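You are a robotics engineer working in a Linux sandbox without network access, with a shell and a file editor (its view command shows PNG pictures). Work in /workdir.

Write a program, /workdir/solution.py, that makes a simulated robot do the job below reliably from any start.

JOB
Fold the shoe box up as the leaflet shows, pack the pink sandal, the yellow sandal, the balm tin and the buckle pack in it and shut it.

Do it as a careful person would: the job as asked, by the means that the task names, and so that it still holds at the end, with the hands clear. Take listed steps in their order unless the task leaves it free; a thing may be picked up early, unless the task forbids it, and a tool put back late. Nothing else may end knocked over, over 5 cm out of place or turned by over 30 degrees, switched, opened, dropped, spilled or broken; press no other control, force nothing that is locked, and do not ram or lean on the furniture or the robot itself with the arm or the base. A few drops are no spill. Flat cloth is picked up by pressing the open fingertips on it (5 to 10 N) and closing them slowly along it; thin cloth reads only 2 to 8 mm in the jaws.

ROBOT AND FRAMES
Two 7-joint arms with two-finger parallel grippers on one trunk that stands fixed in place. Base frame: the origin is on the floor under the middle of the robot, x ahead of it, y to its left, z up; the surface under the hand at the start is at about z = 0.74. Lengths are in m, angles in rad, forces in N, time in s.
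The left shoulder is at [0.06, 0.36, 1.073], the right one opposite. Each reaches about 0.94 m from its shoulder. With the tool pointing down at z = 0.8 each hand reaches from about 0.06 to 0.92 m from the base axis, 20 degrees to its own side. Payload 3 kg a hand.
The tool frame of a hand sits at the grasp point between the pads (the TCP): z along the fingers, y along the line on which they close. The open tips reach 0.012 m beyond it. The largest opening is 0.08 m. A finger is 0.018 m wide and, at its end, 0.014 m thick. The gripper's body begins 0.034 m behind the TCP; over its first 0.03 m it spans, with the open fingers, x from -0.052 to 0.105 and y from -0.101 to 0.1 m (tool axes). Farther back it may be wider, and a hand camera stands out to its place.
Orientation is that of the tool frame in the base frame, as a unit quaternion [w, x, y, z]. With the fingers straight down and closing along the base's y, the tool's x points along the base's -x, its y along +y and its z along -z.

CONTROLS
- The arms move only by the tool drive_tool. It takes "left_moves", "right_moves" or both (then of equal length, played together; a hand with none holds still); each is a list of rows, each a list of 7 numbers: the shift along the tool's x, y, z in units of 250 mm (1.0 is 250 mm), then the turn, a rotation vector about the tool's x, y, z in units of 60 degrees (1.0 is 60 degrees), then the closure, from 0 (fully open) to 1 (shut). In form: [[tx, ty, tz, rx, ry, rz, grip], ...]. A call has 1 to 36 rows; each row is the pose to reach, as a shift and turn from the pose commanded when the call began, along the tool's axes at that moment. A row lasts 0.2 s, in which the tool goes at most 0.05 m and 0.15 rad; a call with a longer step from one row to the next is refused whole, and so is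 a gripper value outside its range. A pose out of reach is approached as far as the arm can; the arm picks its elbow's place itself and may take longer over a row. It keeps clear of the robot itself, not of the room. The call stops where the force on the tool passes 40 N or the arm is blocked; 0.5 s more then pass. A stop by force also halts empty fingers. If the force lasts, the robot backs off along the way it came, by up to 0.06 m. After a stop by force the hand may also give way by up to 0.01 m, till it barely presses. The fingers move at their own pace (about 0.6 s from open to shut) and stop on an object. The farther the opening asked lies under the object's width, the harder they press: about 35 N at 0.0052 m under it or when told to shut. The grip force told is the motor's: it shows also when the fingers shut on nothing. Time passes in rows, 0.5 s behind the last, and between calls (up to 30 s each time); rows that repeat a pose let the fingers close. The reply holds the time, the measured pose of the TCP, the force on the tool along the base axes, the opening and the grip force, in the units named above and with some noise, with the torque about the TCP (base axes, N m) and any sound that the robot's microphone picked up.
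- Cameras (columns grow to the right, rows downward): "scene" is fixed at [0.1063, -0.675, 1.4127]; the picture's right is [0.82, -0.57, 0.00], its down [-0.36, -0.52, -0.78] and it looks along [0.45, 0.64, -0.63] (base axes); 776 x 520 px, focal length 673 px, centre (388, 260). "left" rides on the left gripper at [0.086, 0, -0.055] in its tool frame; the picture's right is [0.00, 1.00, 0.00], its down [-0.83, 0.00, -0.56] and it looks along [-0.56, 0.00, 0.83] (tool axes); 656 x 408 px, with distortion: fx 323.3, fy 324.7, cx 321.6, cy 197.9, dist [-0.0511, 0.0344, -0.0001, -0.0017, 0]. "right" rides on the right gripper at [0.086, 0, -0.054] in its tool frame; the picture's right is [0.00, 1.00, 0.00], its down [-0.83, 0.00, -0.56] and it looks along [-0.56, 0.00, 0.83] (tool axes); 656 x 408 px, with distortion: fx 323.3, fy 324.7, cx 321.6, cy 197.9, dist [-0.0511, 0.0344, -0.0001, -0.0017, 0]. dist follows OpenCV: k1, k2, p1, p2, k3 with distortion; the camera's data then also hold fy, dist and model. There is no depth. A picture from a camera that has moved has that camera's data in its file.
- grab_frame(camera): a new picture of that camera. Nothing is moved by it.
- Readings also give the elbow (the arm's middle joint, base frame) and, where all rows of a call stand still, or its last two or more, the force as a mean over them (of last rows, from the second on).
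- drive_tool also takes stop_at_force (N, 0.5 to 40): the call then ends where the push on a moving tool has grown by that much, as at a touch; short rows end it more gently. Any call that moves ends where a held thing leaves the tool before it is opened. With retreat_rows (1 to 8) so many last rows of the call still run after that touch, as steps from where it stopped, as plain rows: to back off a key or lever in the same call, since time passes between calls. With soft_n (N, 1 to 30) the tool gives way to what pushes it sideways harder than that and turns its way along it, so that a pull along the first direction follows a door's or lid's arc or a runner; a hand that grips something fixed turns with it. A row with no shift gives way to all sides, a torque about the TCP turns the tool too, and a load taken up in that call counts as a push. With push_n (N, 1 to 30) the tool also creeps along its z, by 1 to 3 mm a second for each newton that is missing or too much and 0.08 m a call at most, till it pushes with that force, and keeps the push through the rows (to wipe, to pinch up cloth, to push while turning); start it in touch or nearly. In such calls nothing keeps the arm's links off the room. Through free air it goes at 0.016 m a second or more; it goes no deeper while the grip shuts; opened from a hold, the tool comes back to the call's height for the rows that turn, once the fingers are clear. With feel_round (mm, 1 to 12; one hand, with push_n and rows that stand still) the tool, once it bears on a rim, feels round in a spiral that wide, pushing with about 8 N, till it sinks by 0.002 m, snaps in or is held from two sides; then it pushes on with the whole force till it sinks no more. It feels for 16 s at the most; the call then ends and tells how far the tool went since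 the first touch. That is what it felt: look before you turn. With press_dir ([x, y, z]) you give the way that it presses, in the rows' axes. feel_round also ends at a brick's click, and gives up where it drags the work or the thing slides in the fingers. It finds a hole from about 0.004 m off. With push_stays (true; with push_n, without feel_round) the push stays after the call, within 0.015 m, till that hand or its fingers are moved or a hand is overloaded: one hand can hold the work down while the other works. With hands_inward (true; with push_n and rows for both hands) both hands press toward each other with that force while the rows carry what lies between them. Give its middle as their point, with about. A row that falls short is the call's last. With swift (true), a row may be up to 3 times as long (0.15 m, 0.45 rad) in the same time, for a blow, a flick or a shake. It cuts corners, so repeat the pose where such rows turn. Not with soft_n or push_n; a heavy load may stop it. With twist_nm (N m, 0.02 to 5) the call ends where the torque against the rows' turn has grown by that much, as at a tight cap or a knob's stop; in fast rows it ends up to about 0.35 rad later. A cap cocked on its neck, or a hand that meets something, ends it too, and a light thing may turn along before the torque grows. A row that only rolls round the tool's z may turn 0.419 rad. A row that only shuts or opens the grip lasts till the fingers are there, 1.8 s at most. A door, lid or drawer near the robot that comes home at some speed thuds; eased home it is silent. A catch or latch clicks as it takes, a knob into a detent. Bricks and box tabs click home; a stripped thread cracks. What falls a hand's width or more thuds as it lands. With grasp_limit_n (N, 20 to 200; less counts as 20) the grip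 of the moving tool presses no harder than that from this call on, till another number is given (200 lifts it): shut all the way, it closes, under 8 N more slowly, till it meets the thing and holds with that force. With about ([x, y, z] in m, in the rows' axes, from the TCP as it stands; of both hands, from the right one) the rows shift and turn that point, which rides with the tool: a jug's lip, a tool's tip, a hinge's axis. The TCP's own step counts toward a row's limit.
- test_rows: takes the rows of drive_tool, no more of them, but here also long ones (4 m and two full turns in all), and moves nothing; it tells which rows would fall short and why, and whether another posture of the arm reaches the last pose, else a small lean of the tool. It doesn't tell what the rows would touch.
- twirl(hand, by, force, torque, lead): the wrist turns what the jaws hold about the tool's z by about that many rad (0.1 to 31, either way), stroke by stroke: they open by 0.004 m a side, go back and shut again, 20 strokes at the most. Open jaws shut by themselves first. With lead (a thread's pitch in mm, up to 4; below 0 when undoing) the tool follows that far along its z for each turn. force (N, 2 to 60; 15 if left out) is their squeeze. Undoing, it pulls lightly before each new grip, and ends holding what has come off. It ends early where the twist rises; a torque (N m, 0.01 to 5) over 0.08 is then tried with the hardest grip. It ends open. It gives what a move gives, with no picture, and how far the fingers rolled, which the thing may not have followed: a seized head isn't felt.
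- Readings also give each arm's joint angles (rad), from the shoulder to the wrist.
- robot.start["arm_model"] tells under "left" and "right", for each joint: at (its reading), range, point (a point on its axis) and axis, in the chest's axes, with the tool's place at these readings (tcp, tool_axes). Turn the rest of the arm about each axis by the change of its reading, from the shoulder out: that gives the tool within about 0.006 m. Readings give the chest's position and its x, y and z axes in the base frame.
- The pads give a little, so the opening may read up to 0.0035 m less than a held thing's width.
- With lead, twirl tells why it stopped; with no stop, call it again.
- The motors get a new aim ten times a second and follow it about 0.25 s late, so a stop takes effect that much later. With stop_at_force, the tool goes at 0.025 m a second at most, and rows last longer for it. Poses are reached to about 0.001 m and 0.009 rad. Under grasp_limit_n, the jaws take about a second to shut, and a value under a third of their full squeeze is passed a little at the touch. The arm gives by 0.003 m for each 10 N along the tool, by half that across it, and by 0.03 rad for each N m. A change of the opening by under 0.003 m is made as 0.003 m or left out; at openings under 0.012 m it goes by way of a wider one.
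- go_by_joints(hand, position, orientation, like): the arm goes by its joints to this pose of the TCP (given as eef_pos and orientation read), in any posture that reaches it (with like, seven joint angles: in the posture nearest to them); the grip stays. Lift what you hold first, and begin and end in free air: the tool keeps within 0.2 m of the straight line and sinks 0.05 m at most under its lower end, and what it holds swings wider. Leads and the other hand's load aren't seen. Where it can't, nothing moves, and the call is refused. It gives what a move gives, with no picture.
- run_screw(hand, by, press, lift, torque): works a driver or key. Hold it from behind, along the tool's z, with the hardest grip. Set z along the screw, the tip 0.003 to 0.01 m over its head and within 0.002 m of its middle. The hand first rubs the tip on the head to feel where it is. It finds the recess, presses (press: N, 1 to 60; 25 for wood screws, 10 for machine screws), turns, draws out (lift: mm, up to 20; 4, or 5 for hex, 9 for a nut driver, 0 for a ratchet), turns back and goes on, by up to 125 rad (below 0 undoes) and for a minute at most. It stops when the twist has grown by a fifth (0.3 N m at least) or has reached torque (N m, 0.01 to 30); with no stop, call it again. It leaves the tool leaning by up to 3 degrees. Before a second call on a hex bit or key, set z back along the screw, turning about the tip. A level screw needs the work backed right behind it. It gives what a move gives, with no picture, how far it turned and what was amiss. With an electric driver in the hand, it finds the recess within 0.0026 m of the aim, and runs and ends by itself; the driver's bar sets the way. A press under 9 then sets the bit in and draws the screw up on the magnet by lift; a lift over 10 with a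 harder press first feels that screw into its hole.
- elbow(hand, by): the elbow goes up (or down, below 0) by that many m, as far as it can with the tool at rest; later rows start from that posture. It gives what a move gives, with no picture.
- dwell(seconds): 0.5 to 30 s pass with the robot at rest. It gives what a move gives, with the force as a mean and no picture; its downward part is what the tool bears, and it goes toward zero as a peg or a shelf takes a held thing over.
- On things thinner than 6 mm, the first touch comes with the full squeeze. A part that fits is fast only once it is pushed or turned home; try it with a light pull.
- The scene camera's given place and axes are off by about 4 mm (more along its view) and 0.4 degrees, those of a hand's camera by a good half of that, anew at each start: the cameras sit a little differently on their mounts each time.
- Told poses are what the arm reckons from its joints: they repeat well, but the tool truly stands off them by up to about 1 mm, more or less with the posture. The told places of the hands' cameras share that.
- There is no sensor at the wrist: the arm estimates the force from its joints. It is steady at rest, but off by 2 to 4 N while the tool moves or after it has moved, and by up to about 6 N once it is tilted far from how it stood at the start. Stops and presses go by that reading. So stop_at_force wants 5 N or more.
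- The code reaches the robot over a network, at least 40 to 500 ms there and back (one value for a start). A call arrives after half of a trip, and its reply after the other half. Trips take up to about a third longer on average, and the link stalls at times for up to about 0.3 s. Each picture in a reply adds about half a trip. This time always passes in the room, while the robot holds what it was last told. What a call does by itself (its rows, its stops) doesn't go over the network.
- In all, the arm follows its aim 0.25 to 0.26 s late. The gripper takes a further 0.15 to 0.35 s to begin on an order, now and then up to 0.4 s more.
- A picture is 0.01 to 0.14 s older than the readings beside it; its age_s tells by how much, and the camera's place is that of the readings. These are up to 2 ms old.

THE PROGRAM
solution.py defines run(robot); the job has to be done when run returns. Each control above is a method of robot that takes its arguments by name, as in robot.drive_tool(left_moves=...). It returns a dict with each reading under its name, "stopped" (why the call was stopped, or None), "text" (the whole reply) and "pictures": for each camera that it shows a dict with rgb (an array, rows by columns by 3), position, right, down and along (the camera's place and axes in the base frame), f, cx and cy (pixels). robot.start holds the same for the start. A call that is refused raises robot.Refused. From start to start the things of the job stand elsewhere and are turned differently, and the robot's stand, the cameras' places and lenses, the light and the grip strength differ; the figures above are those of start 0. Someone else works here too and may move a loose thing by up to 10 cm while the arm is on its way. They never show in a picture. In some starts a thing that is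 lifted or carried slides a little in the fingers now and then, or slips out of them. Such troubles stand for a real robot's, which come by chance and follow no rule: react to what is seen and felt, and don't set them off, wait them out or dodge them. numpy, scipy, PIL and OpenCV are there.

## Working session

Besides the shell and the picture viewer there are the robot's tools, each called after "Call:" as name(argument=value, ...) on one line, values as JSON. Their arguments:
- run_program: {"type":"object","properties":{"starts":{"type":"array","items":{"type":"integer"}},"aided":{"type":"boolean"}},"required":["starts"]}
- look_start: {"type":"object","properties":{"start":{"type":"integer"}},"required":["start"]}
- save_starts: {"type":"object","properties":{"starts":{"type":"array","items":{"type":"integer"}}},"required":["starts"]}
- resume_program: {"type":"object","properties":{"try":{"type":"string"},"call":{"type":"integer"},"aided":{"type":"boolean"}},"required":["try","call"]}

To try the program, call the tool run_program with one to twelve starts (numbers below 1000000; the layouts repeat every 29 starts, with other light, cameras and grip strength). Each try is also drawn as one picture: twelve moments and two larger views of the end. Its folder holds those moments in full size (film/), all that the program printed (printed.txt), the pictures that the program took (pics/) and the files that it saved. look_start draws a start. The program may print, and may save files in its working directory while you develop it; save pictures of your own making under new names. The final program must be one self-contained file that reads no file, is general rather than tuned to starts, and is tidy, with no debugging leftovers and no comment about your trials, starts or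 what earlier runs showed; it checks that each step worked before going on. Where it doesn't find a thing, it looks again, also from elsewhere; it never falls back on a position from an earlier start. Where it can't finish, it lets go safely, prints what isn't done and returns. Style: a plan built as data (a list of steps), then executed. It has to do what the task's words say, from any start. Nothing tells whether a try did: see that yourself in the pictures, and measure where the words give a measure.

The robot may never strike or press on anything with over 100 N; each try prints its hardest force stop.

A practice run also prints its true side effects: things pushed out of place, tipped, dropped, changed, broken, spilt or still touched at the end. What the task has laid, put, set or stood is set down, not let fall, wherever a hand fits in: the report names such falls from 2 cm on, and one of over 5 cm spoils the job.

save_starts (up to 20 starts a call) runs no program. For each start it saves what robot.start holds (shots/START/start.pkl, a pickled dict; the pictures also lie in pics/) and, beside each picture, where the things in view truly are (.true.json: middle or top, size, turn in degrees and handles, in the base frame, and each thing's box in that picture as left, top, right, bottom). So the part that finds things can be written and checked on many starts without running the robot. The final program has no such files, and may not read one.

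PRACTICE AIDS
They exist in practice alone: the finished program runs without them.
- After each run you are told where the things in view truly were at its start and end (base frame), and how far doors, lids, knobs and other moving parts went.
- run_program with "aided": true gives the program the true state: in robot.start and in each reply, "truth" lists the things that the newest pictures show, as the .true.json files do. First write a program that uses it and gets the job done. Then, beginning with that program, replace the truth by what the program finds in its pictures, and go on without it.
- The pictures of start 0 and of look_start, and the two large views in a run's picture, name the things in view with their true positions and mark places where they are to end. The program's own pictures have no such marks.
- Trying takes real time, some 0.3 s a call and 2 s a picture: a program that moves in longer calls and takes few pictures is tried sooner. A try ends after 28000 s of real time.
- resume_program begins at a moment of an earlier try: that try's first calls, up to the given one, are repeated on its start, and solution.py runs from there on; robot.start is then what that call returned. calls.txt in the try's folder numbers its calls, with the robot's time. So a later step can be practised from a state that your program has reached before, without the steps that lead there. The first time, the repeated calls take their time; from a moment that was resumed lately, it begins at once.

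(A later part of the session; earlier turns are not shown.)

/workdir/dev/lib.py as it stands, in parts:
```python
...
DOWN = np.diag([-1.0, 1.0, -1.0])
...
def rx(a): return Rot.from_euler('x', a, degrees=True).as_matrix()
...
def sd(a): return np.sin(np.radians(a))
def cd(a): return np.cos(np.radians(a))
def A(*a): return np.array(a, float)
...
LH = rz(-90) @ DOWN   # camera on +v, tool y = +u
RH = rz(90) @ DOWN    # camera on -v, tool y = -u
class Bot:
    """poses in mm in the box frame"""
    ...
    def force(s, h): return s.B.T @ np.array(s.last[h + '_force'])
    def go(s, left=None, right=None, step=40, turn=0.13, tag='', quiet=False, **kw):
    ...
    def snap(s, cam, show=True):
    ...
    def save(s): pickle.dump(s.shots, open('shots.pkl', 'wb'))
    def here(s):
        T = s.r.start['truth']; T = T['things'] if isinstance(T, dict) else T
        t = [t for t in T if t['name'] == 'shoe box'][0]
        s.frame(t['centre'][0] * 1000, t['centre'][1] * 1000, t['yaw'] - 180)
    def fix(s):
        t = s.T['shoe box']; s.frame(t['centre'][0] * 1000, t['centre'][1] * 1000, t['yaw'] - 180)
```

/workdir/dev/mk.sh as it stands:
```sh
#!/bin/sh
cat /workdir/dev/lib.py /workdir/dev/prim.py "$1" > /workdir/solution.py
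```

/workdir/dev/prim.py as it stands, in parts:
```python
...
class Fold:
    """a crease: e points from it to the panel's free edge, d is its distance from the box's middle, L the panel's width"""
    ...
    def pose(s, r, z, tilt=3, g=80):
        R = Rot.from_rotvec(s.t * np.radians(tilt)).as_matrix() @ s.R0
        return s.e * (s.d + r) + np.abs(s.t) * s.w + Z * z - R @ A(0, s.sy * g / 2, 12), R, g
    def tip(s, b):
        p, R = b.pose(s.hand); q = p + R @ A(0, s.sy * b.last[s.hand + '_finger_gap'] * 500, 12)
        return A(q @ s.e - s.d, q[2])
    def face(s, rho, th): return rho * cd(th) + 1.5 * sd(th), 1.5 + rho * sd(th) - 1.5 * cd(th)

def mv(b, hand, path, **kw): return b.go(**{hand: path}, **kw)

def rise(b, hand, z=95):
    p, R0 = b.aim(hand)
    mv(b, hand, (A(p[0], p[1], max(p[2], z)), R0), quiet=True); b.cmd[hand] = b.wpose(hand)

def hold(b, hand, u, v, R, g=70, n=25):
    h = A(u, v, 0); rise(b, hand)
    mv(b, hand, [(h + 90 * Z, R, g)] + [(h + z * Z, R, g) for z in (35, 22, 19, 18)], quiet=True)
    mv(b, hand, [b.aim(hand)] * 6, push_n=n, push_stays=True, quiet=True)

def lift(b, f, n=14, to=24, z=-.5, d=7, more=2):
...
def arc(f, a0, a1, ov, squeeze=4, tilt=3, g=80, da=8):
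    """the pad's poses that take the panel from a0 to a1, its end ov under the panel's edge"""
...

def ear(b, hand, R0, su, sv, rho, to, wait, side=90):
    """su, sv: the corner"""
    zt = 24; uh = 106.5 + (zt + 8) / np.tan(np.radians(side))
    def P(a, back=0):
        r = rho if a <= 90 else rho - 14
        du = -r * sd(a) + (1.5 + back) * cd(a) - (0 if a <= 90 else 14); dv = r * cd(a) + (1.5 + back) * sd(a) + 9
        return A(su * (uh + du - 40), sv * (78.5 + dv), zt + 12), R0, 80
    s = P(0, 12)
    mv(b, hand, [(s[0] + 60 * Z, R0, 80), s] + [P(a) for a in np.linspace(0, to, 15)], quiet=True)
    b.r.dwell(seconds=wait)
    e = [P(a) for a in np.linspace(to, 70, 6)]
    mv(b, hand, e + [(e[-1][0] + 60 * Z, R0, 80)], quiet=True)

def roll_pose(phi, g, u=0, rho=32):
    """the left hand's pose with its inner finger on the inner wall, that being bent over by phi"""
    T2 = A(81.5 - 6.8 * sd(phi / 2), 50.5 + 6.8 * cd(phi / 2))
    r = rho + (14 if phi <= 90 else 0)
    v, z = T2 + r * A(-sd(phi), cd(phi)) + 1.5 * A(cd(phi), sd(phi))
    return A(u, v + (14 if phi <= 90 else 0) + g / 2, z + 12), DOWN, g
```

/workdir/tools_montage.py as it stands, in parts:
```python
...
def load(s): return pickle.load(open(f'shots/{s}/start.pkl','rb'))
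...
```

```bash
cd /workdir; ls pics tmp | head -40; cat dev/vis.py; python3 -c "
import json
t=json.load(open('shots/16/pics/000_scene.true.json'))
t=t['things'] if isinstance(t,dict) else t
for x in t: print({k:v for k,v in x.items() if k not in ('box','pixels')})
" | cut -c1-420
```

```text
pics:

tmp:
a.png
b.png
g.py
m.png
rect.py
top.py
import pickle, cv2, numpy as np, glob, sys
def project(p,P):
    d=P-p['position']; z=d@p['along']; x=d@p['right']/z; y=d@p['down']/z
    if 'dist' in p:
        k1,k2,p1,p2,k3=p['dist']; r=x*x+y*y; f=1+k1*r+k2*r*r+k3*r**3
        x,y=x*f+2*p1*x*y+p2*(r+2*x*x), y*f+p1*(r+2*y*y)+2*p2*x*y
    return p['f']*x+p['cx'], p.get('fy',p['f'])*y+p['cy']
def last(k=1): return sorted(glob.glob('/workdir/runs/*'),key=lambda d:int(d.split('/')[-1].split('_')[0]))[-k]
def bright(im,g=0.65): return (255*(im/255.)**g).astype('u1')
def grid(ims,n):
    h=max(i.shape[0] for i in ims); w=max(i.shape[1] for i in ims)
    ims=[cv2.copyMakeBorder(i,0,h-i.shape[0],0,w-i.shape[1],0) for i in ims]
    while len(ims)%n: ims.append(ims[0]*0)
    return np.vstack([np.hstack(ims[i:i+n]) for i in range(0,len(ims),n)])
if __name__=='__main__':
    # vis.py [cols] [indices...]: the pictures the last run took
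    s=pickle.load(open(last()+'/shots.pkl','rb'))
    idx=[int(a) for a in sys.argv[2:]] or range(len(s))
    ims=[]
    for i in idx:
        p=s[i]; im=p['rgb'][:,:,::-1]
        if 'dist' in p: im=cv2.rotate(im,cv2.ROTATE_180)
        else: im=cv2.resize(im,(609,408),interpolation=cv2.INTER_AREA)
        im=bright(im,0.75); cv2.putText(im,str(i),(5,25),0,0.8,(0,255,255),2); ims.append(im)
    cv2.imwrite('/workdir/tmp/a.png',grid(ims,int(sys.argv[1]) if len(sys.argv)>1 else 2))
{'name': 'shoe box', 'centre': [0.522, 0.097, 0.741], 'size': [0.213, 0.163, 0.003], 'yaw': -175.0, 'tilt': 0, 'foot_top_z': [0.74, 0.743]}
{'name': 'pink sandal', 'centre': [0.419, 0.385, 0.76], 'size': [0.122, 0.048, 0.039], 'yaw': 167.0, 'tilt': 0, 'foot_top_z': [0.74, 0.779]}
{'name': 'shoe box inside', 'top': [0.522, 0.096, 0.743], 'size': [0.186, 0.126], 'yaw': -175.0}
{'name': 'yellow sandal', 'centre': [0.414, -0.405, 0.76], 'size': [0.122, 0.048, 0.039], 'yaw': -136.0, 'tilt': 0, 'foot_top_z': [0.74, 0.779]}
{'name': 'balm tin', 'centre': [0.75, 0.258, 0.75], 'size': [0.048, 0.048, 0.021], 'yaw': -134.0, 'tilt': 0, 'foot_top_z': [0.74, 0.761]}
{'name': 'buckle pack', 'centre': [0.554, -0.323, 0.751], 'size': [0.052, 0.034, 0.022], 'yaw': -135.0, 'tilt': 0, 'foot_top_z': [0.74, 0.762]}
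{'name': 'shoe box inner wall', 'centre': [0.509, 0.258, 0.741], 'handles': [[0.507, 0.274, 0.741]], 'moves': 'turns', 'axis': [1.0, 0.08, 0.0], 'pivot': [0.511, 0.234, 0.741], 'now': -0.0, 'shut_open': [90.0, 0.0]}
{'name': 'shoe box wall top', 'centre': [0.511, 0.231, 0.741], 'moves': 'turns', 'axis': [1.0, 0.08, 0.0], 'pivot': [0.511, 0.227, 0.741], 'now': -0.0, 'shut_open': [90.0, 0.0]}
{'name': 'shoe box front wall', 'centre': [0.513, 0.203, 0.741], 'moves': 'turns', 'axis': [1.0, 0.08, 0.0], 'pivot': [0.515, 0.179, 0.741], 'now': -0.0, 'shut_open': [90.0, 0.0]}
{'name': 'shoe box lid flap', 'centre': [0.548, -0.206, 0.741], 'handles': [[0.549, -0.218, 0.741]], 'moves': 'turns', 'axis': [-1.0, -0.08, 0.0], 'pivot': [0.546, -0.185, 0.741], 'now': 0.0, 'shut_open': [90.0, 0.0]}
{'name': 'shoe box right front ear', 'centre': [0.383, 0.193, 0.741], 'handles': [[0.385, 0.216, 0.741]], 'moves': 'turns', 'axis': [1.0, 0.08, 0.0], 'pivot': [0.384, 0.164, 0.741], 'now': -0.0, 'shut_open': [90.0, 0.0]}
{'name': 'shoe box lid', 'centre': [0.54, -0.109, 0.741], 'moves': 'turns', 'axis': [-1.0, -0.08, 0.0], 'pivot': [0.533, -0.033, 0.741], 'now': 0.0, 'shut_open': [90.0, 0.0]}
{'name': 'shoe box left front ear', 'centre': [0.644, 0.215, 0.741], 'handles': [[0.632, 0.237, 0.741]], 'moves': 'turns', 'axis': [1.0, 0.08, 0.0], 'pivot': [0.647, 0.186, 0.741], 'now': -0.0, 'shut_open': [90.0, 0.0]}
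{'name': 'shoe box left lid wing', 'centre': [0.66, -0.102, 0.741], 'handles': [[0.675, -0.112, 0.741]], 'moves': 'turns', 'axis': [0.08, -1.0, 0.0], 'pivot': [0.641, -0.101, 0.741], 'now': 0.0, 'shut_open': [90.0, 0.0]}
{'name': 'shoe box right side', 'centre': [0.392, 0.086, 0.741], 'moves': 'turns', 'axis': [-0.08, 1.0, 0.0], 'pivot': [0.416, 0.088, 0.741], 'now': 0.0, 'shut_open': [90.0, 0.0]}
{'name': 'shoe box right lid wing', 'centre': [0.42, -0.123, 0.741], 'handles': [[0.406, -0.135, 0.741]], 'moves': 'turns', 'axis': [-0.08, 1.0, 0.0], 'pivot': [0.438, -0.118, 0.741], 'now': 0.0, 'shut_open': [90.0, 0.0]}
```

```bash
cd /workdir; python3 - <<'E'
s=open('dev/prim.py').read()
s=s.replace("def ear(b, hand, R0, su, sv, rho, to, wait, side=90):","def ear(b, hand, R0, su, sv, rho, to, wait, side=90, a0=0):")
s=s.replace("s = P(0, 12)","s = P(a0, 12)").replace("np.linspace(0, to, 15)","np.linspace(a0, to, 15)")
s=s.replace("e = [P(a) for a in np.linspace(to, 70, 6)]","b.snap(hand); e = [P(a) for a in np.linspace(to, 50, 6)]")
open('dev/prim.py','w').write(s)
E
cat > dev/e12.py <<'E'
def run(robot):
    b = Bot(robot); b.snap('left', False); b.fix()
    for su in (-1, 1): ear(b, 'left', LH, su, 1, 46, 135, 5, a0=-35); b.snap('left')
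    rise(b, 'right'); b.go(left=(A(0, 170, 100), LH), right=(A(0, -195, 100), RH, 80), quiet=True)
    hold(b, 'left', 0, 165, rx(-8) @ LH); b.snap('right', False); b.fix()
    for su in (-1, 1): ear(b, 'right', RH, su, -1, 42, 150, 8, a0=-35); b.snap('right')
    rise(b, 'left'); b.go(left=(A(0, 220, 120), DOWN), right=(A(0, -120, 120), DOWN, 0), quiet=True)
    hold(b, 'right', 0, -62, rx(20) @ DOWN, g=0); b.go(left=(A(0, 170, 110), DOWN), quiet=True); b.snap('left'); b.fix()
    f = Fold('left', DOWN, (0, 1), 81.5, 0, 105)
    lift(b, f, n=9, to=32, d=4, more=0); b.fix()
    mv(b, 'left', [f.pose(112, 30), f.pose(112, 8), f.pose(110, 3), f.pose(107, 1.5), f.pose(105, 1.2), f.pose(103, 1.2)] + arc(f, 5, 88, 8, squeeze=3, tilt=lambda a: np.clip(a * .5 - 2, 3, 33), da=3.5), tag='raise')
    b.snap('left')
    mv(b, 'left', [f.pose(40, 85, 33), f.pose(75, 65, 25), f.pose(100, 65, 20), f.pose(110, 120, 3, 38)], quiet=True)
    b.snap('left'); b.snap('scene', False)
    b.save()
E
dev/mk.sh dev/e12.py
```

```text
(no output)
```

Call:
resume_program(try="033_start16", call=37, aided=true)

```text
start 16: the program ran to its end; ended at 176 s after 43 calls; force stops 0; side effects: bx box is still touched; picture: runs/034_start16/film.png
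truly, at the start (base frame, m): shoe box middle [0.522, 0.097, 0.741], turned -175.0 degrees; pink sandal middle [0.419, 0.385, 0.76], turned 167.0 degrees; shoe box inside top [0.522, 0.096, 0.743], turned -175.0 degrees; yellow sandal middle [0.414, -0.405, 0.76], turned -136.0 degrees; balm tin middle [0.75, 0.258, 0.75], turned -134.0 degrees; buckle pack middle [0.554, -0.323, 0.751], turned -135.0 degrees; shoe box inner wall middle [0.509, 0.258, 0.741], turned to -0.0 degrees (shut 90.0, open 0.0); shoe box wall top middle [0.511, 0.231, 0.741], turned to -0.0 degrees (shut 90.0, open 0.0); shoe box front wall middle [0.513, 0.203, 0.741], turned to -0.0 degrees (shut 90.0, open 0.0); shoe box lid flap middle [0.548, -0.206, 0.741], turned to 0.0 degrees (shut 90.0, open 0.0); shoe box right front ear middle [0.383, 0.193, 0.741], turned to -0.0 degrees (shut 90.0, open 0.0); shoe box lid middle [0.54, -0.109, 0.741], turned to 0.0 degrees (shut 90.0, open 0.0); shoe box left front ear middle [0.644, 0.215, 0.741], turned to -0.0 degrees (shut 90.0, open 0.0); shoe box left lid wing middle [0.66, -0.102, 0.741], turned to 0.0 degrees (shut 90.0, open 0.0); shoe box right side middle [0.392, 0.086, 0.741], turned to 0.0 degrees (shut 90.0, open 0.0); shoe box right lid wing middle [0.42, -0.123, 0.741], turned to 0.0 degrees (shut 90.0, open 0.0)
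truly, at the end (base frame, m): shoe box middle [0.528, 0.106, 0.741], turned -175.0 degrees; pink sandal middle [0.419, 0.385, 0.76], turned 167.0 degrees; shoe box inside top [0.528, 0.104, 0.743], turned -175.0 degrees; yellow sandal middle [0.414, -0.405, 0.76], turned -136.0 degrees; balm tin middle [0.75, 0.258, 0.75], turned -134.0 degrees; buckle pack middle [0.554, -0.323, 0.751], turned -135.0 degrees; shoe box back wall middle [0.536, 0.0, 0.742], turned to 0.0 degrees (shut 90.0, open 0.0); shoe box left back ear middle [0.617, 0.034, 0.77], turned to 88.9 degrees (shut 90.0, open 0.0); shoe box right back ear middle [0.452, 0.02, 0.769], turned to 86.8 degrees (shut 90.0, open 0.0); shoe box left side middle [0.638, 0.114, 0.766], turned to 81.0 degrees (shut 90.0, open 0.0); shoe box right side middle [0.419, 0.097, 0.766], turned to 83.5 degrees (shut 90.0, open 0.0); shoe box inner wall middle [0.515, 0.267, 0.742], turned to -0.1 degrees (shut 90.0, open 0.0); shoe box wall top middle [0.517, 0.239, 0.742], turned to -0.3 degrees (shut 90.0, open 0.0); shoe box lid middle [0.544, -0.101, 0.742], turned to -0.0 degrees (shut 90.0, open 0.0); shoe box front wall middle [0.519, 0.212, 0.742], turned to 0.4 degrees (shut 90.0, open 0.0); shoe box right front ear middle [0.441, 0.18, 0.769], turned to 84.1 degrees (shut 90.0, open 0.0)
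truly, parts that move: shoe box inner wall turns from 90 (shut) to 0 (open) degrees: -0 at the start, -0.1 to 0.1 on the way, -0.1 at the end; shoe box wall top turns from 90 (shut) to 0 (open) degrees: -0 at the start, -0.3 to -0 on the way, -0.3 at the end; shoe box front wall turns from 90 (shut) to 0 (open) degrees: -0 at the start, -0 to 0.4 on the way, 0.4 at the end; shoe box lid flap turns from 90 (shut) to 0 (open) degrees: 0 at the start, 0 to 0 on the way, 0 at the end; shoe box right front ear turns from 90 (shut) to 0 (open) degrees: -0 at the start, -57.7 to 145 on the way, 84.1 at the end; shoe box lid turns from 90 (shut) to 0 (open) degrees: 0 at the start, -0.1 to 0.1 on the way, -0 at the end; shoe box left front ear turns from 90 (shut) to 0 (open) degrees: -0 at the start, -43.9 to 142.4 on the way, 82.2 at the end; shoe box left lid wing turns from 90 (shut) to 0 (open) degrees: 0 at the start, 0 to 0 on the way, 0 at the end
3   [left] box [0. 0. 2.] yaw -175.0 tilt 0 rfe=144.7 rs=90.2
5   [left] box [0. 0. 2.] yaw -175.0 tilt 0 rfe=84.2 lbe=-20
7   [left] box [0. 0. 2.] yaw -175.0 tilt 0 lfe=141.5 ls=87.8 rfe=84.2
9   [left] box [0. 0. 2.] yaw -175.0 tilt 0 lfe=82.3 rfe=84.2
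17   [right] box [0. 0. 1.] yaw -175.0 tilt 0 rbe=148 rs=83.6 lfe=82.3 rfe=84.2 ls=85.9
19   [right] box [0. 0. 2.] yaw -175.0 tilt 0 rbe=86.9 lfe=82.3 rfe=84.2 rs=83.5
21   [right] box [0. 0. 2.] yaw -175.0 tilt 0 lbe=150.6 ls=81.4 lfe=82.3 rfe=84.2 rbe=86.9
23   [right] box [0. 0. 2.] yaw -175.0 tilt 0 lbe=88.9 lfe=82.3 rfe=84.2 rbe=86.9 ls=81
30   [left] box [1. 3. 1.] yaw -175.0 tilt 0 lbe=88.9 rbe=86.9 ls=81 rs=83.5 rfe=84.1 lfe=82.2
  d4 [103.9   0.9] F11,3 lifted [84.5 56.7] [-0.3  0.8 -0.9]
34   [left] box [0. 1. 1.] yaw -175.0 tilt 0 lbe=88.9 rbe=86.9 rfe=84.1 lfe=82.2 ls=81 rs=83.5
35 raise l [  0.   58.6 131.3] e[ 0.  -0.8  1.1] F[ 1.6  2.8 -0.7] g79.9 | r z16.2 F[-2.2 -5.2 24.1]
36   [left] box [ 1. -0.  1.] yaw -175.0 tilt 0 lbe=88.9 rbe=86.9 ls=81 rs=83.5 rfe=84.1 lfe=82.2
38   [left] box [1. 1. 1.] yaw -175.0 tilt 0 lbe=88.9 rbe=86.9 ls=81 rs=83.5 rfe=84.1
```

```bash
cd /workdir; for r in 030 031 032; do echo == $r; cut -c1-200 runs/${r}_start16/printed.txt | head -24; done; cut -c1-60 runs/034_start16/calls.txt | sed -n 58,82p | tr '\n' ';'
```

```text
== 030
1   [left] box [5. 6. 1.] yaw -175.0 tilt 0 fw=0.8 lbe=91.3 rbe=92 ls=72.4 rfe=92.5 lfe=92.1 rs=73
  d4 [103.8   0.3] F7,4 d6 [103.6   0.4] F12,2 lifted [85.6 56.4] [-0.6  7.2 -2.3]
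5   [left] box [0. 1. 1.] yaw -175.0 tilt 0 iw=10.4 wt=11.7 fw=23.2 lbe=91.3 rbe=92 lfe=92.1 rfe=92.5 ls=72.4 rs=73
7   [left] box [0. 1. 1.] yaw -175.0 tilt 0 wt=-0.7 fw=4.3 lbe=91.3 rbe=92 ls=72.4 rs=73 rfe=92.5 lfe=92.1
   ! stopped in row 9 (right hand): the force on the tool passed its limit at 40 N (the readings are from after the stop); the commanded pose is now the measured one
8 raise l [  1.2 147.5  41.4] e[0. 0. 0.] F[-1.   0.7 -0.6] g52.1 | r z16.3 F[-0.3  1.2  1.6]
9   [left] box [  1. -14.   1.] yaw -175.0 tilt 0 iw=1.1 wt=1 fw=7.2 lbe=91.1 rbe=91.8 ls=72.4 rs=73 lfe=91.9 rfe=92.4
11   [left] box [  1. -14.   2.] yaw -175.0 tilt 0 lbe=91.1 rbe=91.8 ls=72.4 rs=73 fw=7.2 iw=1.1 lfe=91.9 rfe=92.4 wt=1
14 hold l z132.7 F[ 0.3  2.6 -0.4] | r [   1.  -194.3   15.6] e[0. 0. 0.] F[-9.6 -5.7 27.4] g69.6
15   [right] box [  2. -13.   2.] yaw -175.0 tilt 0 iw=1.1 wt=1 rbe=91.8 lbe=91.1 fw=7.2
16   [scene] box [  2. -13.   2.] yaw -175.0 tilt 0 iw=1.1 wt=1 rbe=91.8 fw=7.2 rfe=92.4
== 031
1   [left] box [5. 7. 1.] yaw -175.0 tilt 0 wt=-0.7 fw=4.3 lbe=91.3 rbe=92 ls=72.4 rs=73 rfe=92.5 lfe=92.1
2 raise l [  0.3  59.8 130.2] e[ 0.3  0.4 -0. ] F[ 0.4  4.  -0.7] g79.9 | r z16.0 F[-4.9 -3.5 23.7]
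3   [left] box [0. 0. 1.] yaw -175.0 tilt 0 iw=6.7 wt=7.6 lbe=91.3 rbe=92 fw=81.3 ls=72.4 rs=73 lfe=92.1 rfe=92.5
5   [left] box [0. 0. 1.] yaw -175.0 tilt 0 iw=1.4 lbe=91.3 rbe=92 wt=1.4 ls=72.4 rs=73 fw=44.8 lfe=92.1 rfe=92.5
8 hold l z133.5 F[ 0.6  1.8 -0.4] | r [   0.6 -194.3   15.7] e[0. 0. 0.] F[-9.3 -4.8 24.6] g70.6
9   [right] box [0. 0. 2.] yaw -175.0 tilt 0 iw=1.4 wt=1.4 fw=44.7 lbe=91.3 rbe=92
10   [scene] box [0. 0. 2.] yaw -175.0 tilt 0 iw=1.4 wt=1.4 fw=44.7 lbe=91.3 rbe=92
== 032
1   [left] box [5. 7. 2.] yaw -175.0 tilt 0 iw=1.4 wt=1.4 fw=44.7 lbe=91.3 rbe=92
2 up l [ -0.2 117.3 106. ] e[-0.2  0.3 -0.5] F[-0.1  4.1 -1.3] g40.6 | r z15.7 F[-8.8 -4.3 24.5]
3   [left] box [0. 0. 2.] yaw -175.0 tilt 0 iw=3.6 wt=4.3 fw=86.8 lfe=92 lbe=91.3
4 50 l [ 0.1 79.  99.9] e[0.1 0.6 0.5] F[-2.1  6.1  1.2] g40.3 | r z15.7 F[-8.1 -4.3 24. ]
5   [left] box [0. 0. 4.] yaw -175.0 tilt 1 iw=11.4 wt=13.8 fw=102.9 bw=1.4 lfe=142.6 lbe=91.3 rbe=91.9
6 90 l [-0.2 63.3 72.1] e[-0.2 -1.4  3.3] F[-2.6  1.6  6.4] g41.3 | r z15.7 F[-7.9 -4.1 23.9]
7   [left] box [0. 0. 1.] yaw -175.0 tilt 0 wt=50.1 iw=12.8 fw=104.4 lfe=144.6 ls=68.5 rs=68.2
   ! stopped in row 6 (left hand): the force on the tool passed its limit at 41 N (the readings are from after the stop); the commanded pose is now the measured one
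8 120 l [ 2.1 61.9 70. ] e[0. 0. 0.] F[1.8 1.3 4.3] g41.3 | r z16.2 F[-0.8 -0.1  5.4]
9   [left] box [ 2. -2.  1.] yaw -175.0 tilt 0 wt=53 iw=12 fw=103.8 lfe=146 rs=69.7 ls=69.4 lbe=91.2
   ! stopped in row 8 (left hand): the force on the tool passed its limit at 43 N (the readings are from after the stop); the commanded pose is now the measured one
10 135 l [ 3.5 58.9 69.5] e[0. 0. 0.] F[-0.2  2.7  5.1] g34.3 | r z16.2 F[-1.1 -1.4  5.5]
11   [left] box [ 4. -2.  1.] yaw -175.0 tilt 0 wt=55.5 iw=11.8 fw=102.2 lfe=144 rs=71.9 ls=71.9
   ! stopped in row 9 (left hand): the force on the tool passed its limit at 49 N (the readings are from after the stop); the commanded pose is now the measured one
12 150 l [ 5.1 57.7 69.6] e[0. 0. 0.] F[-2.   4.4  8.7] g39.9 | r z16.2 F[-0.5 -1.   2.8]
13   [left] box [ 5. -9.  1.] yaw -175.0 tilt 0 wt=59.2 iw=11.4 fw=99.8 lfe=140.6 rs=74.4 ls=74.5
   ! stopped in row 10 (left hand): the force on the tool passed its limit at 46 N (the readings are from after the stop); the commanded pose is now the measured one
14 165 l [ 6.2 63.  65.7] e[0. 0. 0.] F[-1.5  0.4  3.4] g22.1 | r z16.1 F[-2.1 -1.8  3.7]
15   [left] box [ 6. -9.  2.] yaw -176.0 tilt 0 wt=85.6 iw=8.1 fw=83.7 lfe=113.4 rbe=91.8 rs=86.3
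   ! stopped in row 9 (left hand): the force on the tool passed its limit at 44 N (the readings are from after the stop); the commanded pose is now the measured one
16 180 l [ 6.9 67.3 64. ] e[0. 0. 0.] F[-1.2 -0.4  2. ] g28.1 | r z16.2 F[-1.3 -1.3  4.9]
17   [left] box [ 6. -9.  1.] yaw -176.0 tilt 0 wt=87 iw=7.9 fw=85.7 lfe=108.9 rbe=91.8 lbe=91.1 rs=88.2
   ! stopped in row 8 (left hand): the force on the tool passed its limit at 48 N (the readings are from after the stop); the commanded pose is now the measured one
18 180 l [ 8.1 69.3 64.5] e[0. 0. 0.] F[-0.9  0.2  4.2] g12.5 | r z16.2 F[-2.2 -1.6  4. ]
58 133.4 s drive_tool;59 133.6 s grab_frame;60 138.4 s drive_tool;61 147.0 s dwell;62 147.1 s grab_frame;63 149.4 s drive_tool;64 149.5 s grab_frame;65 150.8 s drive_tool;66 154.0 s drive_tool;67 155.5 s drive_tool;68 157.8 s drive_tool;69 159.6 s drive_tool;70 160.6 s drive_tool;71 160.7 s grab_frame;72 164.2 s drive_tool;73 165.6 s drive_tool;74 166.6 s drive_tool;75 166.7 s grab_frame;76 173.6 s drive_tool;77 173.7 s grab_frame;78 175.8 s drive_tool;79 175.9 s grab_frame;80 176.0 s grab_frame;
```

```bash
cd /workdir; cat >> dev/prim.py <<'E'

def lift2(b, f, to=24, z=-.5, d=11, more=2):
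    P = f.pose; L = f.L
    mv(b, f.hand, [P(L + 5, h) for h in (70, 15, 6, 3, 1.5)] + [P(L + 3, z + 1)] + [P(L + r, z) for r in np.arange(2, -d - .1, -1)], quiet=True)
    t = f'  d{d} {f.tip(b).round(1)} F{b.force(f.hand).round(0)}'
    mv(b, f.hand, [P(L * cd(a) - d - more * min(1, a / 8), 1 + L * sd(a)) for a in np.array([.2, .45, .75, 1]) * to], quiet=True)
    print(t, 'lifted', f.tip(b).round(1), b.force(f.hand).round(1)); b.snap(f.hand)
    mv(b, f.hand, [P(L * cd(to) - d / 2, 1 + L * sd(to)), P(L + 7, 3 + L * sd(to))], quiet=True)
    b.snap(f.hand)
E
cat > dev/e12.py <<'E'
def run(robot):
    b = Bot(robot); b.snap('left', False); b.fix()
    f = Fold('left', DOWN, (0, 1), 81.5, 0, 105)
    lift2(b, f, to=32, d=9, more=0); b.fix()
    mv(b, 'left', [f.pose(112, 30), f.pose(112, 8), f.pose(110, 3), f.pose(107, 1.5), f.pose(105, 1.2), f.pose(103, 1.2)] + arc(f, 5, 88, 8, squeeze=3, tilt=lambda a: np.clip(a * .5 - 2, 3, 33), da=3.5), tag='raise')
    b.snap('left')
    mv(b, 'left', [f.pose(40, 85, 33), f.pose(75, 65, 25), f.pose(100, 65, 20), f.pose(110, 120, 3, 38)], quiet=True)
    hold(b, 'right', 0, -195, rx(8) @ RH); b.snap('left'); b.fix()
    g = 40
    def up(a):
        r, z = f.face(105, a)
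        return A(0, 81.5 + r + 14 + g / 2, z - 12 + 12), DOWN, g
    s = up(30)
    mv(b, 'left', [(s[0] + A(0, 5, 50), DOWN, g), (s[0] + A(0, 5, 0), DOWN, g)] + [up(a) for a in np.arange(30, 91, 5)], tag='up'); b.snap('left')
    for phis in ((10, 20, 30, 40, 50), (60, 70, 80, 90), (100, 110)):
        mv(b, 'left', [roll_pose(p, g) for p in phis], step=5, tag=f'{phis[-1]}'); b.snap('left'); b.snap('scene', False)
    b.save()
E
dev/mk.sh dev/e12.py
```

```text
(no output)
```

Call:
resume_program(try="034_start16", call=71, aided=true)

```text
start 16: the program ran to its end; ended at 196 s after 24 calls; force stops 0; side effects: bx box inner is still touched; bx box lid is still touched; picture: runs/035_start16/film.png
truly, at the start (base frame, m): shoe box middle [0.522, 0.097, 0.741], turned -175.0 degrees; pink sandal middle [0.419, 0.385, 0.76], turned 167.0 degrees; shoe box inside top [0.522, 0.096, 0.743], turned -175.0 degrees; yellow sandal middle [0.414, -0.405, 0.76], turned -136.0 degrees; balm tin middle [0.75, 0.258, 0.75], turned -134.0 degrees; buckle pack middle [0.554, -0.323, 0.751], turned -135.0 degrees; shoe box inner wall middle [0.509, 0.258, 0.741], turned to -0.0 degrees (shut 90.0, open 0.0); shoe box wall top middle [0.511, 0.231, 0.741], turned to -0.0 degrees (shut 90.0, open 0.0); shoe box front wall middle [0.513, 0.203, 0.741], turned to -0.0 degrees (shut 90.0, open 0.0); shoe box lid flap middle [0.548, -0.206, 0.741], turned to 0.0 degrees (shut 90.0, open 0.0); shoe box right front ear middle [0.383, 0.193, 0.741], turned to -0.0 degrees (shut 90.0, open 0.0); shoe box lid middle [0.54, -0.109, 0.741], turned to 0.0 degrees (shut 90.0, open 0.0); shoe box left front ear middle [0.644, 0.215, 0.741], turned to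 -0.0 degrees (shut 90.0, open 0.0); shoe box left lid wing middle [0.66, -0.102, 0.741], turned to 0.0 degrees (shut 90.0, open 0.0); shoe box right side middle [0.392, 0.086, 0.741], turned to 0.0 degrees (shut 90.0, open 0.0); shoe box right lid wing middle [0.42, -0.123, 0.741], turned to 0.0 degrees (shut 90.0, open 0.0)
truly, at the end (base frame, m): shoe box middle [0.527, 0.105, 0.741], turned -175.0 degrees; shoe box inside top [0.527, 0.103, 0.743], turned -175.0 degrees; yellow sandal middle [0.414, -0.405, 0.76], turned -136.0 degrees; buckle pack middle [0.554, -0.323, 0.751], turned -135.0 degrees; shoe box wall top middle [0.521, 0.182, 0.793], turned to 46.0 degrees (shut 90.0, open 0.0); shoe box lid middle [0.544, -0.101, 0.741], turned to 0.0 degrees (shut 90.0, open 0.0); shoe box inner wall middle [0.523, 0.155, 0.793], turned to 45.8 degrees (shut 90.0, open 0.0); shoe box front wall middle [0.521, 0.185, 0.766], turned to 92.3 degrees (shut 90.0, open 0.0); shoe box back wall middle [0.536, -0.001, 0.741], turned to -0.0 degrees (shut 90.0, open 0.0); shoe box lid flap middle [0.552, -0.198, 0.741], turned to 0.0 degrees (shut 90.0, open 0.0); shoe box left lid wing middle [0.665, -0.095, 0.742], turned to 0.0 degrees (shut 90.0, open 0.0); shoe box right lid wing middle [0.424, -0.115, 0.742], turned to 0.1 degrees (shut 90.0, open 0.0); shoe box left side middle [0.637, 0.114, 0.766], turned to 82.5 degrees (shut 90.0, open 0.0); shoe box left back ear middle [0.616, 0.033, 0.769], turned to 88.8 degrees (shut 90.0, open 0.0); shoe box right back ear middle [0.452, 0.019, 0.769], turned to 86.8 degrees (shut 90.0, open 0.0); box leaflet middle [0.835, -0.062, 0.873], turned -88.0 degrees
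truly, parts that move: shoe box inner wall turns from 90 (shut) to 0 (open) degrees: -0 at the start, -1.2 to 45.8 on the way, 45.8 at the end; shoe box wall top turns from 90 (shut) to 0 (open) degrees: -0 at the start, -0.1 to 51.6 on the way, 46 at the end; shoe box front wall turns from 90 (shut) to 0 (open) degrees: -0 at the start, -0 to 92.7 on the way, 92.3 at the end; shoe box lid flap turns from 90 (shut) to 0 (open) degrees: 0 at the start, 0 to 0 on the way, 0 at the end; shoe box right front ear turns from 90 (shut) to 0 (open) degrees: -0 at the start, -28.1 to 145 on the way, 88.8 at the end; shoe box lid turns from 90 (shut) to 0 (open) degrees: 0 at the start, -0.1 to 0.1 on the way, 0 at the end; shoe box left front ear turns from 90 (shut) to 0 (open) degrees: -0 at the start, -0 to 88.6 on the way, 88.6 at the end; shoe box left lid wing turns from 90 (shut) to 0 (open) degrees: 0 at the start, 0 to 0 on the way, 0 at the end
  d9 [103.5   0.3] F[ 0. 19.  4.] lifted [82.7 56.9] [-1.4  7.4  0.4]
4   [left] box [ 1. -0.  1.] yaw -175.0 tilt 0 iw=14.1 wt=15.8 fw=19.6 lbe=88.9 rbe=86.9 rfe=84.1 lfe=82.2 ls=81
6   [left] box [ 1. -0.  1.] yaw -175.0 tilt 0 iw=-1.2 lbe=88.9 fw=2.9 rbe=86.9 rfe=84.1 lfe=82.2 ls=81
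7 raise l [ -0.   59.2 130.1] e[-0.  -0.1 -0.1] F[ 2.5  4.4 -1.5] g79.9 | r z16.5 F[-3.3 -7.3 22.9]
8   [left] box [0. 0. 1.] yaw -175.0 tilt 0 iw=6.8 wt=9.3 lbe=88.9 rbe=86.9 ls=81 lfe=87.7 rfe=88.1
13   [left] box [-1.  1.  2.] yaw -175.0 tilt 0 iw=1.4 wt=3.1 fw=37.7 lbe=88.9 rbe=86.9
14 up l [ -0.4 117.2 106.7] e[-0.4  0.2  0.2] F[-1.3  3.6  0.6] g40.3 | r z15.7 F[-11.   -5.9  25.3]
15   [left] box [0. 0. 2.] yaw -175.0 tilt 0 iw=4.2 wt=6.7 fw=85.5 lbe=88.9 rbe=86.9
16 50 l [  0.1  79.8 100.9] e[0.1 1.4 1.5] F[-1.8  6.3  3.2] g39.9 | r z15.7 F[-10.7  -6.1  25. ]
17   [left] box [0. 0. 6.] yaw -175.0 tilt 3 iw=12.8 wt=31.8 fw=92.6 bw=3 lbe=88.9 rbe=86.8 ls=80.8
19 90 l [ 0.8 66.7 72.2] e[0.8 2.  3.4] F[-1.6  8.7  7.3] g39.3 | r z15.7 F[-10.4  -6.3  24.8]
20   [left] box [0. 0. 1.] yaw -175.0 tilt 0 iw=29.1 wt=51.3 fw=92.7 ls=81.4 lbe=88.8 rbe=86.8
22 110 l [ 0.8 67.1 66. ] e[0.8 1.7 9.1] F[-5.8 10.5 22. ] g38.9 | r z15.7 F[-9.5 -6.  23.9]
23   [left] box [0. 0. 1.] yaw -175.0 tilt 0 wt=45.8 iw=45.3 fw=92.4 ls=82.3 lbe=88.8 rbe=86.8
```

```bash
cd /workdir; python3 dev/vis.py 2 6 7 8 9 10 11
```

```text
(no output)
```

View /workdir/tmp/a.png

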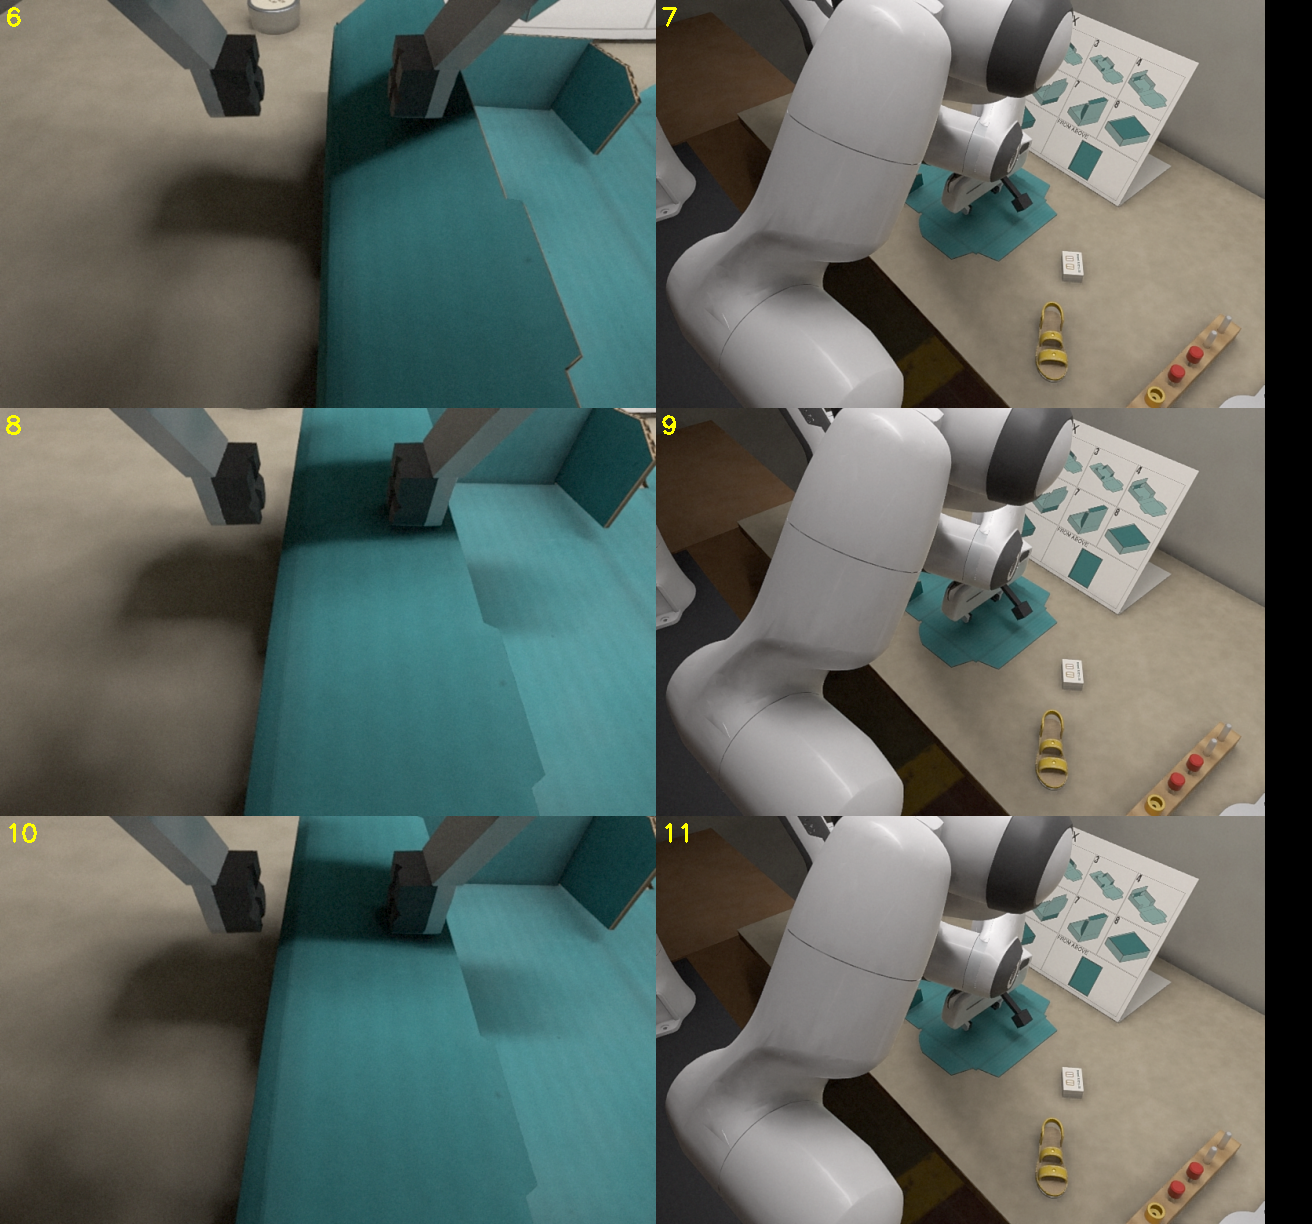

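```bash
cd /workdir; cat > dev/e12.py <<'E'
def run(robot):
    b = Bot(robot); b.snap('right', False); b.fix()
    for s in (1, -1):
        f = Fold('right', RH, (s, 0), 106.5, 0, 49.7)
        mv(b, 'right', [f.pose(22, 70), f.pose(22, 38)] + arc(f, 75, 97, 11, squeeze=0, da=4), tag='side'); b.snap('right')
        b.r.dwell(seconds=2)
        mv(b, 'right', arc(f, 97, 75, 11, squeeze=0) + [f.pose(22, 70)], quiet=True); b.snap('right')
    rise(b, 'left'); b.go(left=(A(0, 220, 120), DOWN), right=(A(0, -120, 120), DOWN, 0), quiet=True)
    hold(b, 'right', 0, -62, rx(20) @ DOWN, g=0); b.go(left=(A(0, 170, 110), DOWN), quiet=True); b.snap('left'); b.fix()
    f = Fold('left', DOWN, (0, 1), 81.5, 0, 105)
    lift2(b, f, to=36, d=8, more=0); b.fix()
    mv(b, 'left', [f.pose(112, 30), f.pose(112, 8), f.pose(110, 3), f.pose(107, 1.5), f.pose(105, 1.2), f.pose(103, 1.2)] + arc(f, 5, 88, 8, squeeze=3, tilt=lambda a: np.clip(a * .5 - 2, 3, 33), da=3.5), tag='raise')
    mv(b, 'left', [f.pose(40, 85, 33), f.pose(75, 65, 25), f.pose(100, 65, 20), f.pose(110, 120, 3, 38)], quiet=True)
    hold(b, 'right', 0, -195, rx(8) @ RH); b.snap('left'); b.fix()
    g = 40
    def up(a):
        r, z = f.face(105, a)
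        return A(0, 81.5 + r + 14 + g / 2, z - 12 + 12), DOWN, g
    s = up(30)
    mv(b, 'left', [(s[0] + A(0, 5, 50), DOWN, g), (s[0] + A(0, 5, 0), DOWN, g)] + [up(a) for a in np.arange(30, 91, 5)], tag='up'); b.snap('left')
    for phis in ((10, 20, 30, 40, 50), (60, 70, 80, 90), (100, 110), (120, 130)):
        mv(b, 'left', [roll_pose(p, g) for p in phis], step=5, tag=f'{phis[-1]}'); b.snap('left'); b.snap('scene', False)
    b.save()
E
dev/mk.sh dev/e12.py
```

```text
(no output)
```

Call:
resume_program(try="034_start16", call=64, aided=true)

```text
start 16: the program ran to its end; ended at 213 s after 43 calls; force stops 0; side effects: bx box lid is still touched; picture: runs/036_start16/film.png
truly, at the start (base frame, m): shoe box middle [0.522, 0.097, 0.741], turned -175.0 degrees; pink sandal middle [0.419, 0.385, 0.76], turned 167.0 degrees; shoe box inside top [0.522, 0.096, 0.743], turned -175.0 degrees; yellow sandal middle [0.414, -0.405, 0.76], turned -136.0 degrees; balm tin middle [0.75, 0.258, 0.75], turned -134.0 degrees; buckle pack middle [0.554, -0.323, 0.751], turned -135.0 degrees; shoe box inner wall middle [0.509, 0.258, 0.741], turned to -0.0 degrees (shut 90.0, open 0.0); shoe box wall top middle [0.511, 0.231, 0.741], turned to -0.0 degrees (shut 90.0, open 0.0); shoe box front wall middle [0.513, 0.203, 0.741], turned to -0.0 degrees (shut 90.0, open 0.0); shoe box lid flap middle [0.548, -0.206, 0.741], turned to 0.0 degrees (shut 90.0, open 0.0); shoe box right front ear middle [0.383, 0.193, 0.741], turned to -0.0 degrees (shut 90.0, open 0.0); shoe box lid middle [0.54, -0.109, 0.741], turned to 0.0 degrees (shut 90.0, open 0.0); shoe box left front ear middle [0.644, 0.215, 0.741], turned to -0.0 degrees (shut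 90.0, open 0.0); shoe box left lid wing middle [0.66, -0.102, 0.741], turned to 0.0 degrees (shut 90.0, open 0.0); shoe box right side middle [0.392, 0.086, 0.741], turned to 0.0 degrees (shut 90.0, open 0.0); shoe box right lid wing middle [0.42, -0.123, 0.741], turned to 0.0 degrees (shut 90.0, open 0.0)
truly, at the end (base frame, m): shoe box middle [0.529, 0.104, 0.742], turned -175.0 degrees; shoe box inside top [0.529, 0.102, 0.743], turned -175.0 degrees; yellow sandal middle [0.414, -0.405, 0.76], turned -136.0 degrees; buckle pack middle [0.554, -0.323, 0.751], turned -135.0 degrees; shoe box lid middle [0.546, -0.103, 0.741], turned to 0.0 degrees (shut 90.0, open 0.0); shoe box front wall middle [0.52, 0.21, 0.742], turned to 0.2 degrees (shut 90.0, open 0.0); shoe box wall top middle [0.517, 0.237, 0.742], turned to 0.5 degrees (shut 90.0, open 0.0); shoe box right front ear middle [0.445, 0.178, 0.766], turned to 84.1 degrees (shut 90.0, open 0.0); shoe box left front ear middle [0.599, 0.192, 0.766], turned to 82.2 degrees (shut 90.0, open 0.0); shoe box back wall middle [0.538, -0.002, 0.741], turned to -0.0 degrees (shut 90.0, open 0.0); shoe box inner wall middle [0.515, 0.265, 0.742], turned to 0.6 degrees (shut 90.0, open 0.0); shoe box lid flap middle [0.555, -0.199, 0.741], turned to 0.0 degrees (shut 90.0, open 0.0); shoe box left lid wing middle [0.667, -0.096, 0.742], turned to 0.1 degrees (shut 90.0, open 0.0); shoe box right lid wing middle [0.426, -0.116, 0.742], turned to 0.1 degrees (shut 90.0, open 0.0); shoe box left side middle [0.635, 0.113, 0.766], turned to 90.5 degrees (shut 90.0, open 0.0); shoe box left back ear middle [0.614, 0.032, 0.766], turned to 88.9 degrees (shut 90.0, open 0.0)
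truly, parts that move: shoe box inner wall turns from 90 (shut) to 0 (open) degrees: -0 at the start, -0 to 0.6 on the way, 0.6 at the end; shoe box wall top turns from 90 (shut) to 0 (open) degrees: -0 at the start, -0.2 to 0.5 on the way, 0.5 at the end; shoe box front wall turns from 90 (shut) to 0 (open) degrees: -0 at the start, -0.4 to 0.4 on the way, 0.2 at the end; shoe box lid flap turns from 90 (shut) to 0 (open) degrees: 0 at the start, 0 to 0 on the way, 0 at the end; shoe box right front ear turns from 90 (shut) to 0 (open) degrees: -0 at the start, -28.1 to 145 on the way, 84.1 at the end; shoe box lid turns from 90 (shut) to 0 (open) degrees: 0 at the start, -0.1 to 0.1 on the way, 0 at the end; shoe box left front ear turns from 90 (shut) to 0 (open) degrees: -0 at the start, -0 to 82.3 on the way, 82.2 at the end; shoe box left lid wing turns from 90 (shut) to 0 (open) degrees: 0 at the start, 0 to 0.1 on the way, 0.1 at the end
2 side l z15.6 F[-6.2  3.7 24.6] | r [66.2  0.1 55. ] e[2.2 0.1 0.8] F[ 6.1 -1.1  0.2] g79.9
3   [right] box [0. 0. 2.] yaw -176.0 tilt 0 ls=92 lbe=88.9 lfe=82.3 rfe=84.2 rbe=86.9 rs=83.5
5   [right] box [0. 0. 2.] yaw -176.0 tilt 0 ls=90.5 lbe=88.9 lfe=82.3 rfe=84.2 rs=83.5 rbe=86.9
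6 side l z15.6 F[-5.   4.6 25.6] | r [-65.4   0.1  54.3] e[-1.5  0.1  0.1] F[-6.7 -0.8  0.3] g79.9
7   [right] box [ 2. -0.  2.] yaw -175.0 tilt 0 rs=92 rbe=86.9 rfe=84.2 lfe=82.3 lbe=88.9 ls=90.5
9   [right] box [ 2. -0.  2.] yaw -175.0 tilt 0 rs=92 rbe=86.9 rfe=84.2 lfe=82.3 ls=90.5 lbe=88.9
16   [left] box [3. 2. 1.] yaw -175.0 tilt 0 rbe=86.9 lbe=88.9 rs=91.9 ls=90.5 rfe=84.1 lfe=82.2
  d8 [102.7   0.9] F[ 0. 16.  2.] lifted [76.2 63.2] [-1.   1.2 -3.7]
19   [left] box [-0. -1.  1.] yaw -175.0 tilt 0 rbe=86.9 lbe=88.9 lfe=82.2 rfe=84.1 rs=91 ls=90.5
21   [left] box [-0. -1.  1.] yaw -175.0 tilt 0 rbe=86.9 lbe=88.9 lfe=82.2 rfe=84.1 rs=91 ls=90.5
22 raise l [  0.2  58.6 131.5] e[ 0.2 -0.8  1.3] F[ 1.3  1.7 -0.3] g79.9 | r z16.2 F[-4.5 -5.2 25.1]
27   [left] box [-1.  1.  2.] yaw -175.0 tilt 0 iw=0.6 wt=0.5 lbe=88.9 rbe=86.9
28 up l [  0.7 116.7 108.1] e[ 0.7 -0.3  1.6] F[-0.8  1.5 -0.8] g40.6 | r z15.8 F[-8.6 -4.9 23.1]
29   [left] box [1. 1. 2.] yaw -175.0 tilt 0 wt=0.5 iw=0.6 lfe=82.2 rfe=84.1
30 50 l [  0.4  77.9 100.4] e[ 0.4 -0.5  1. ] F[ 0.1  0.4 -1.1] g40.6 | r z15.8 F[-9.  -5.1 23.8]
31   [left] box [1. 1. 2.] yaw -175.0 tilt 0 rfe=84.1 lfe=82.2 wt=0.5 iw=0.6 lbe=88.9
33 90 l [ 0.9 64.7 69.9] e[ 0.9 -0.   1.1] F[-0.9  1.  -0.4] g40.6 | r z15.8 F[-9.1 -5.7 23.9]
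34   [left] box [1. 1. 2.] yaw -175.0 tilt 0 lfe=82.2 rfe=84.1 wt=0.5 iw=0.6 ls=90.5
36 110 l [ 0.4 64.5 58.3] e[ 0.4 -0.8  1.4] F[0.2 1.1 0.6] g40.6 | r z15.8 F[-8.8 -5.4 23.6]
37   [left] box [1. 1. 2.] yaw -175.0 tilt 0 rfe=84.1 lfe=82.2 wt=0.5 iw=0.6 rs=91 ls=90.5
39 130 l [ 0.8 69.2 47.5] e[ 0.8 -0.7  1.5] F[-0.7  1.2  1.4] g40.6 | r z15.8 F[-9.2 -5.5 24.4]
40   [left] box [1. 1. 2.] yaw -175.0 tilt 0 wt=0.5 lfe=82.2 rfe=84.1 iw=0.6 ls=90.5 rs=91
```

```bash
cd /workdir
cat > dev/e13.py <<'E'
def lift3(b, f, to, z, d, tilt, more=2, to2=45):
    L = f.L
    P = lambda r, h: f.pose(r, h, tilt)
    mv(b, f.hand, [P(L + 4, h) for h in (70, 15, 6, 3, 1.5, .5)] + [P(L + 3, -.5), P(L + 2, z / 2)] + [P(L + r, z) for r in np.arange(1, -d - .1, -1)], quiet=True)
    t = f'z{z} d{d} tilt{tilt} {f.tip(b).round(1)} F{b.force(f.hand).round(0)}'
    mv(b, f.hand, [P(L * cd(a) - d - more * min(1, a / 8), L * sd(a)) for a in np.array([.15, .4, .7, 1]) * to], quiet=True)
    print(t, 'lifted', f.tip(b).round(1), b.force(f.hand).round(0)); b.snap(f.hand)
    mv(b, f.hand, [P(L * cd(to) - d / 2, 1 + L * sd(to)), P(L + 7, 3 + L * sd(to))], quiet=True)
    b.snap(f.hand); rise(b, f.hand)

def run(robot):
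    b = Bot(robot); b.here()
    b.go(left=(A(60, 200, 200), LH, 80), right=(A(0, -200, 200), RH, 70), quiet=True)
    hold(b, 'right', 0, -46, rx(14) @ RH)
    b.snap('left', False)
    for s, tilt in ((-1, 0), (1, -3)):
        b.fix(); lift3(b, Fold('left', LH, (s, 0), 106.5, 52, 49.7), 28, -3, 10, tilt)
    rise(b, 'right'); b.go(left=(A(0, 220, 120), DOWN), right=(A(0, -120, 120), DOWN, 0), quiet=True)
    hold(b, 'right', 0, -62, rx(20) @ DOWN, g=0); b.go(left=(A(0, 170, 110), DOWN), quiet=True); b.snap('left', False); b.fix()
    lift3(b, Fold('left', DOWN, (0, 1), 81.5, 0, 105), 36, -3, 7, 0, more=0)
    rise(b, 'right'); b.go(left=(A(0, 100, 120), LH, 70), right=(A(0, -280, 120), RH, 80), quiet=True)
    hold(b, 'left', 0, -146, rx(-14) @ LH); b.snap('right', False)
    for s, tilt in ((-1, 0), (1, 2)):
        b.fix(); lift3(b, Fold('right', RH, (s, 0), 102, -245, 42), 28, -3, 10, tilt)
    b.save()
E
dev/mk.sh dev/e13.py
```

```text
(no output)
```

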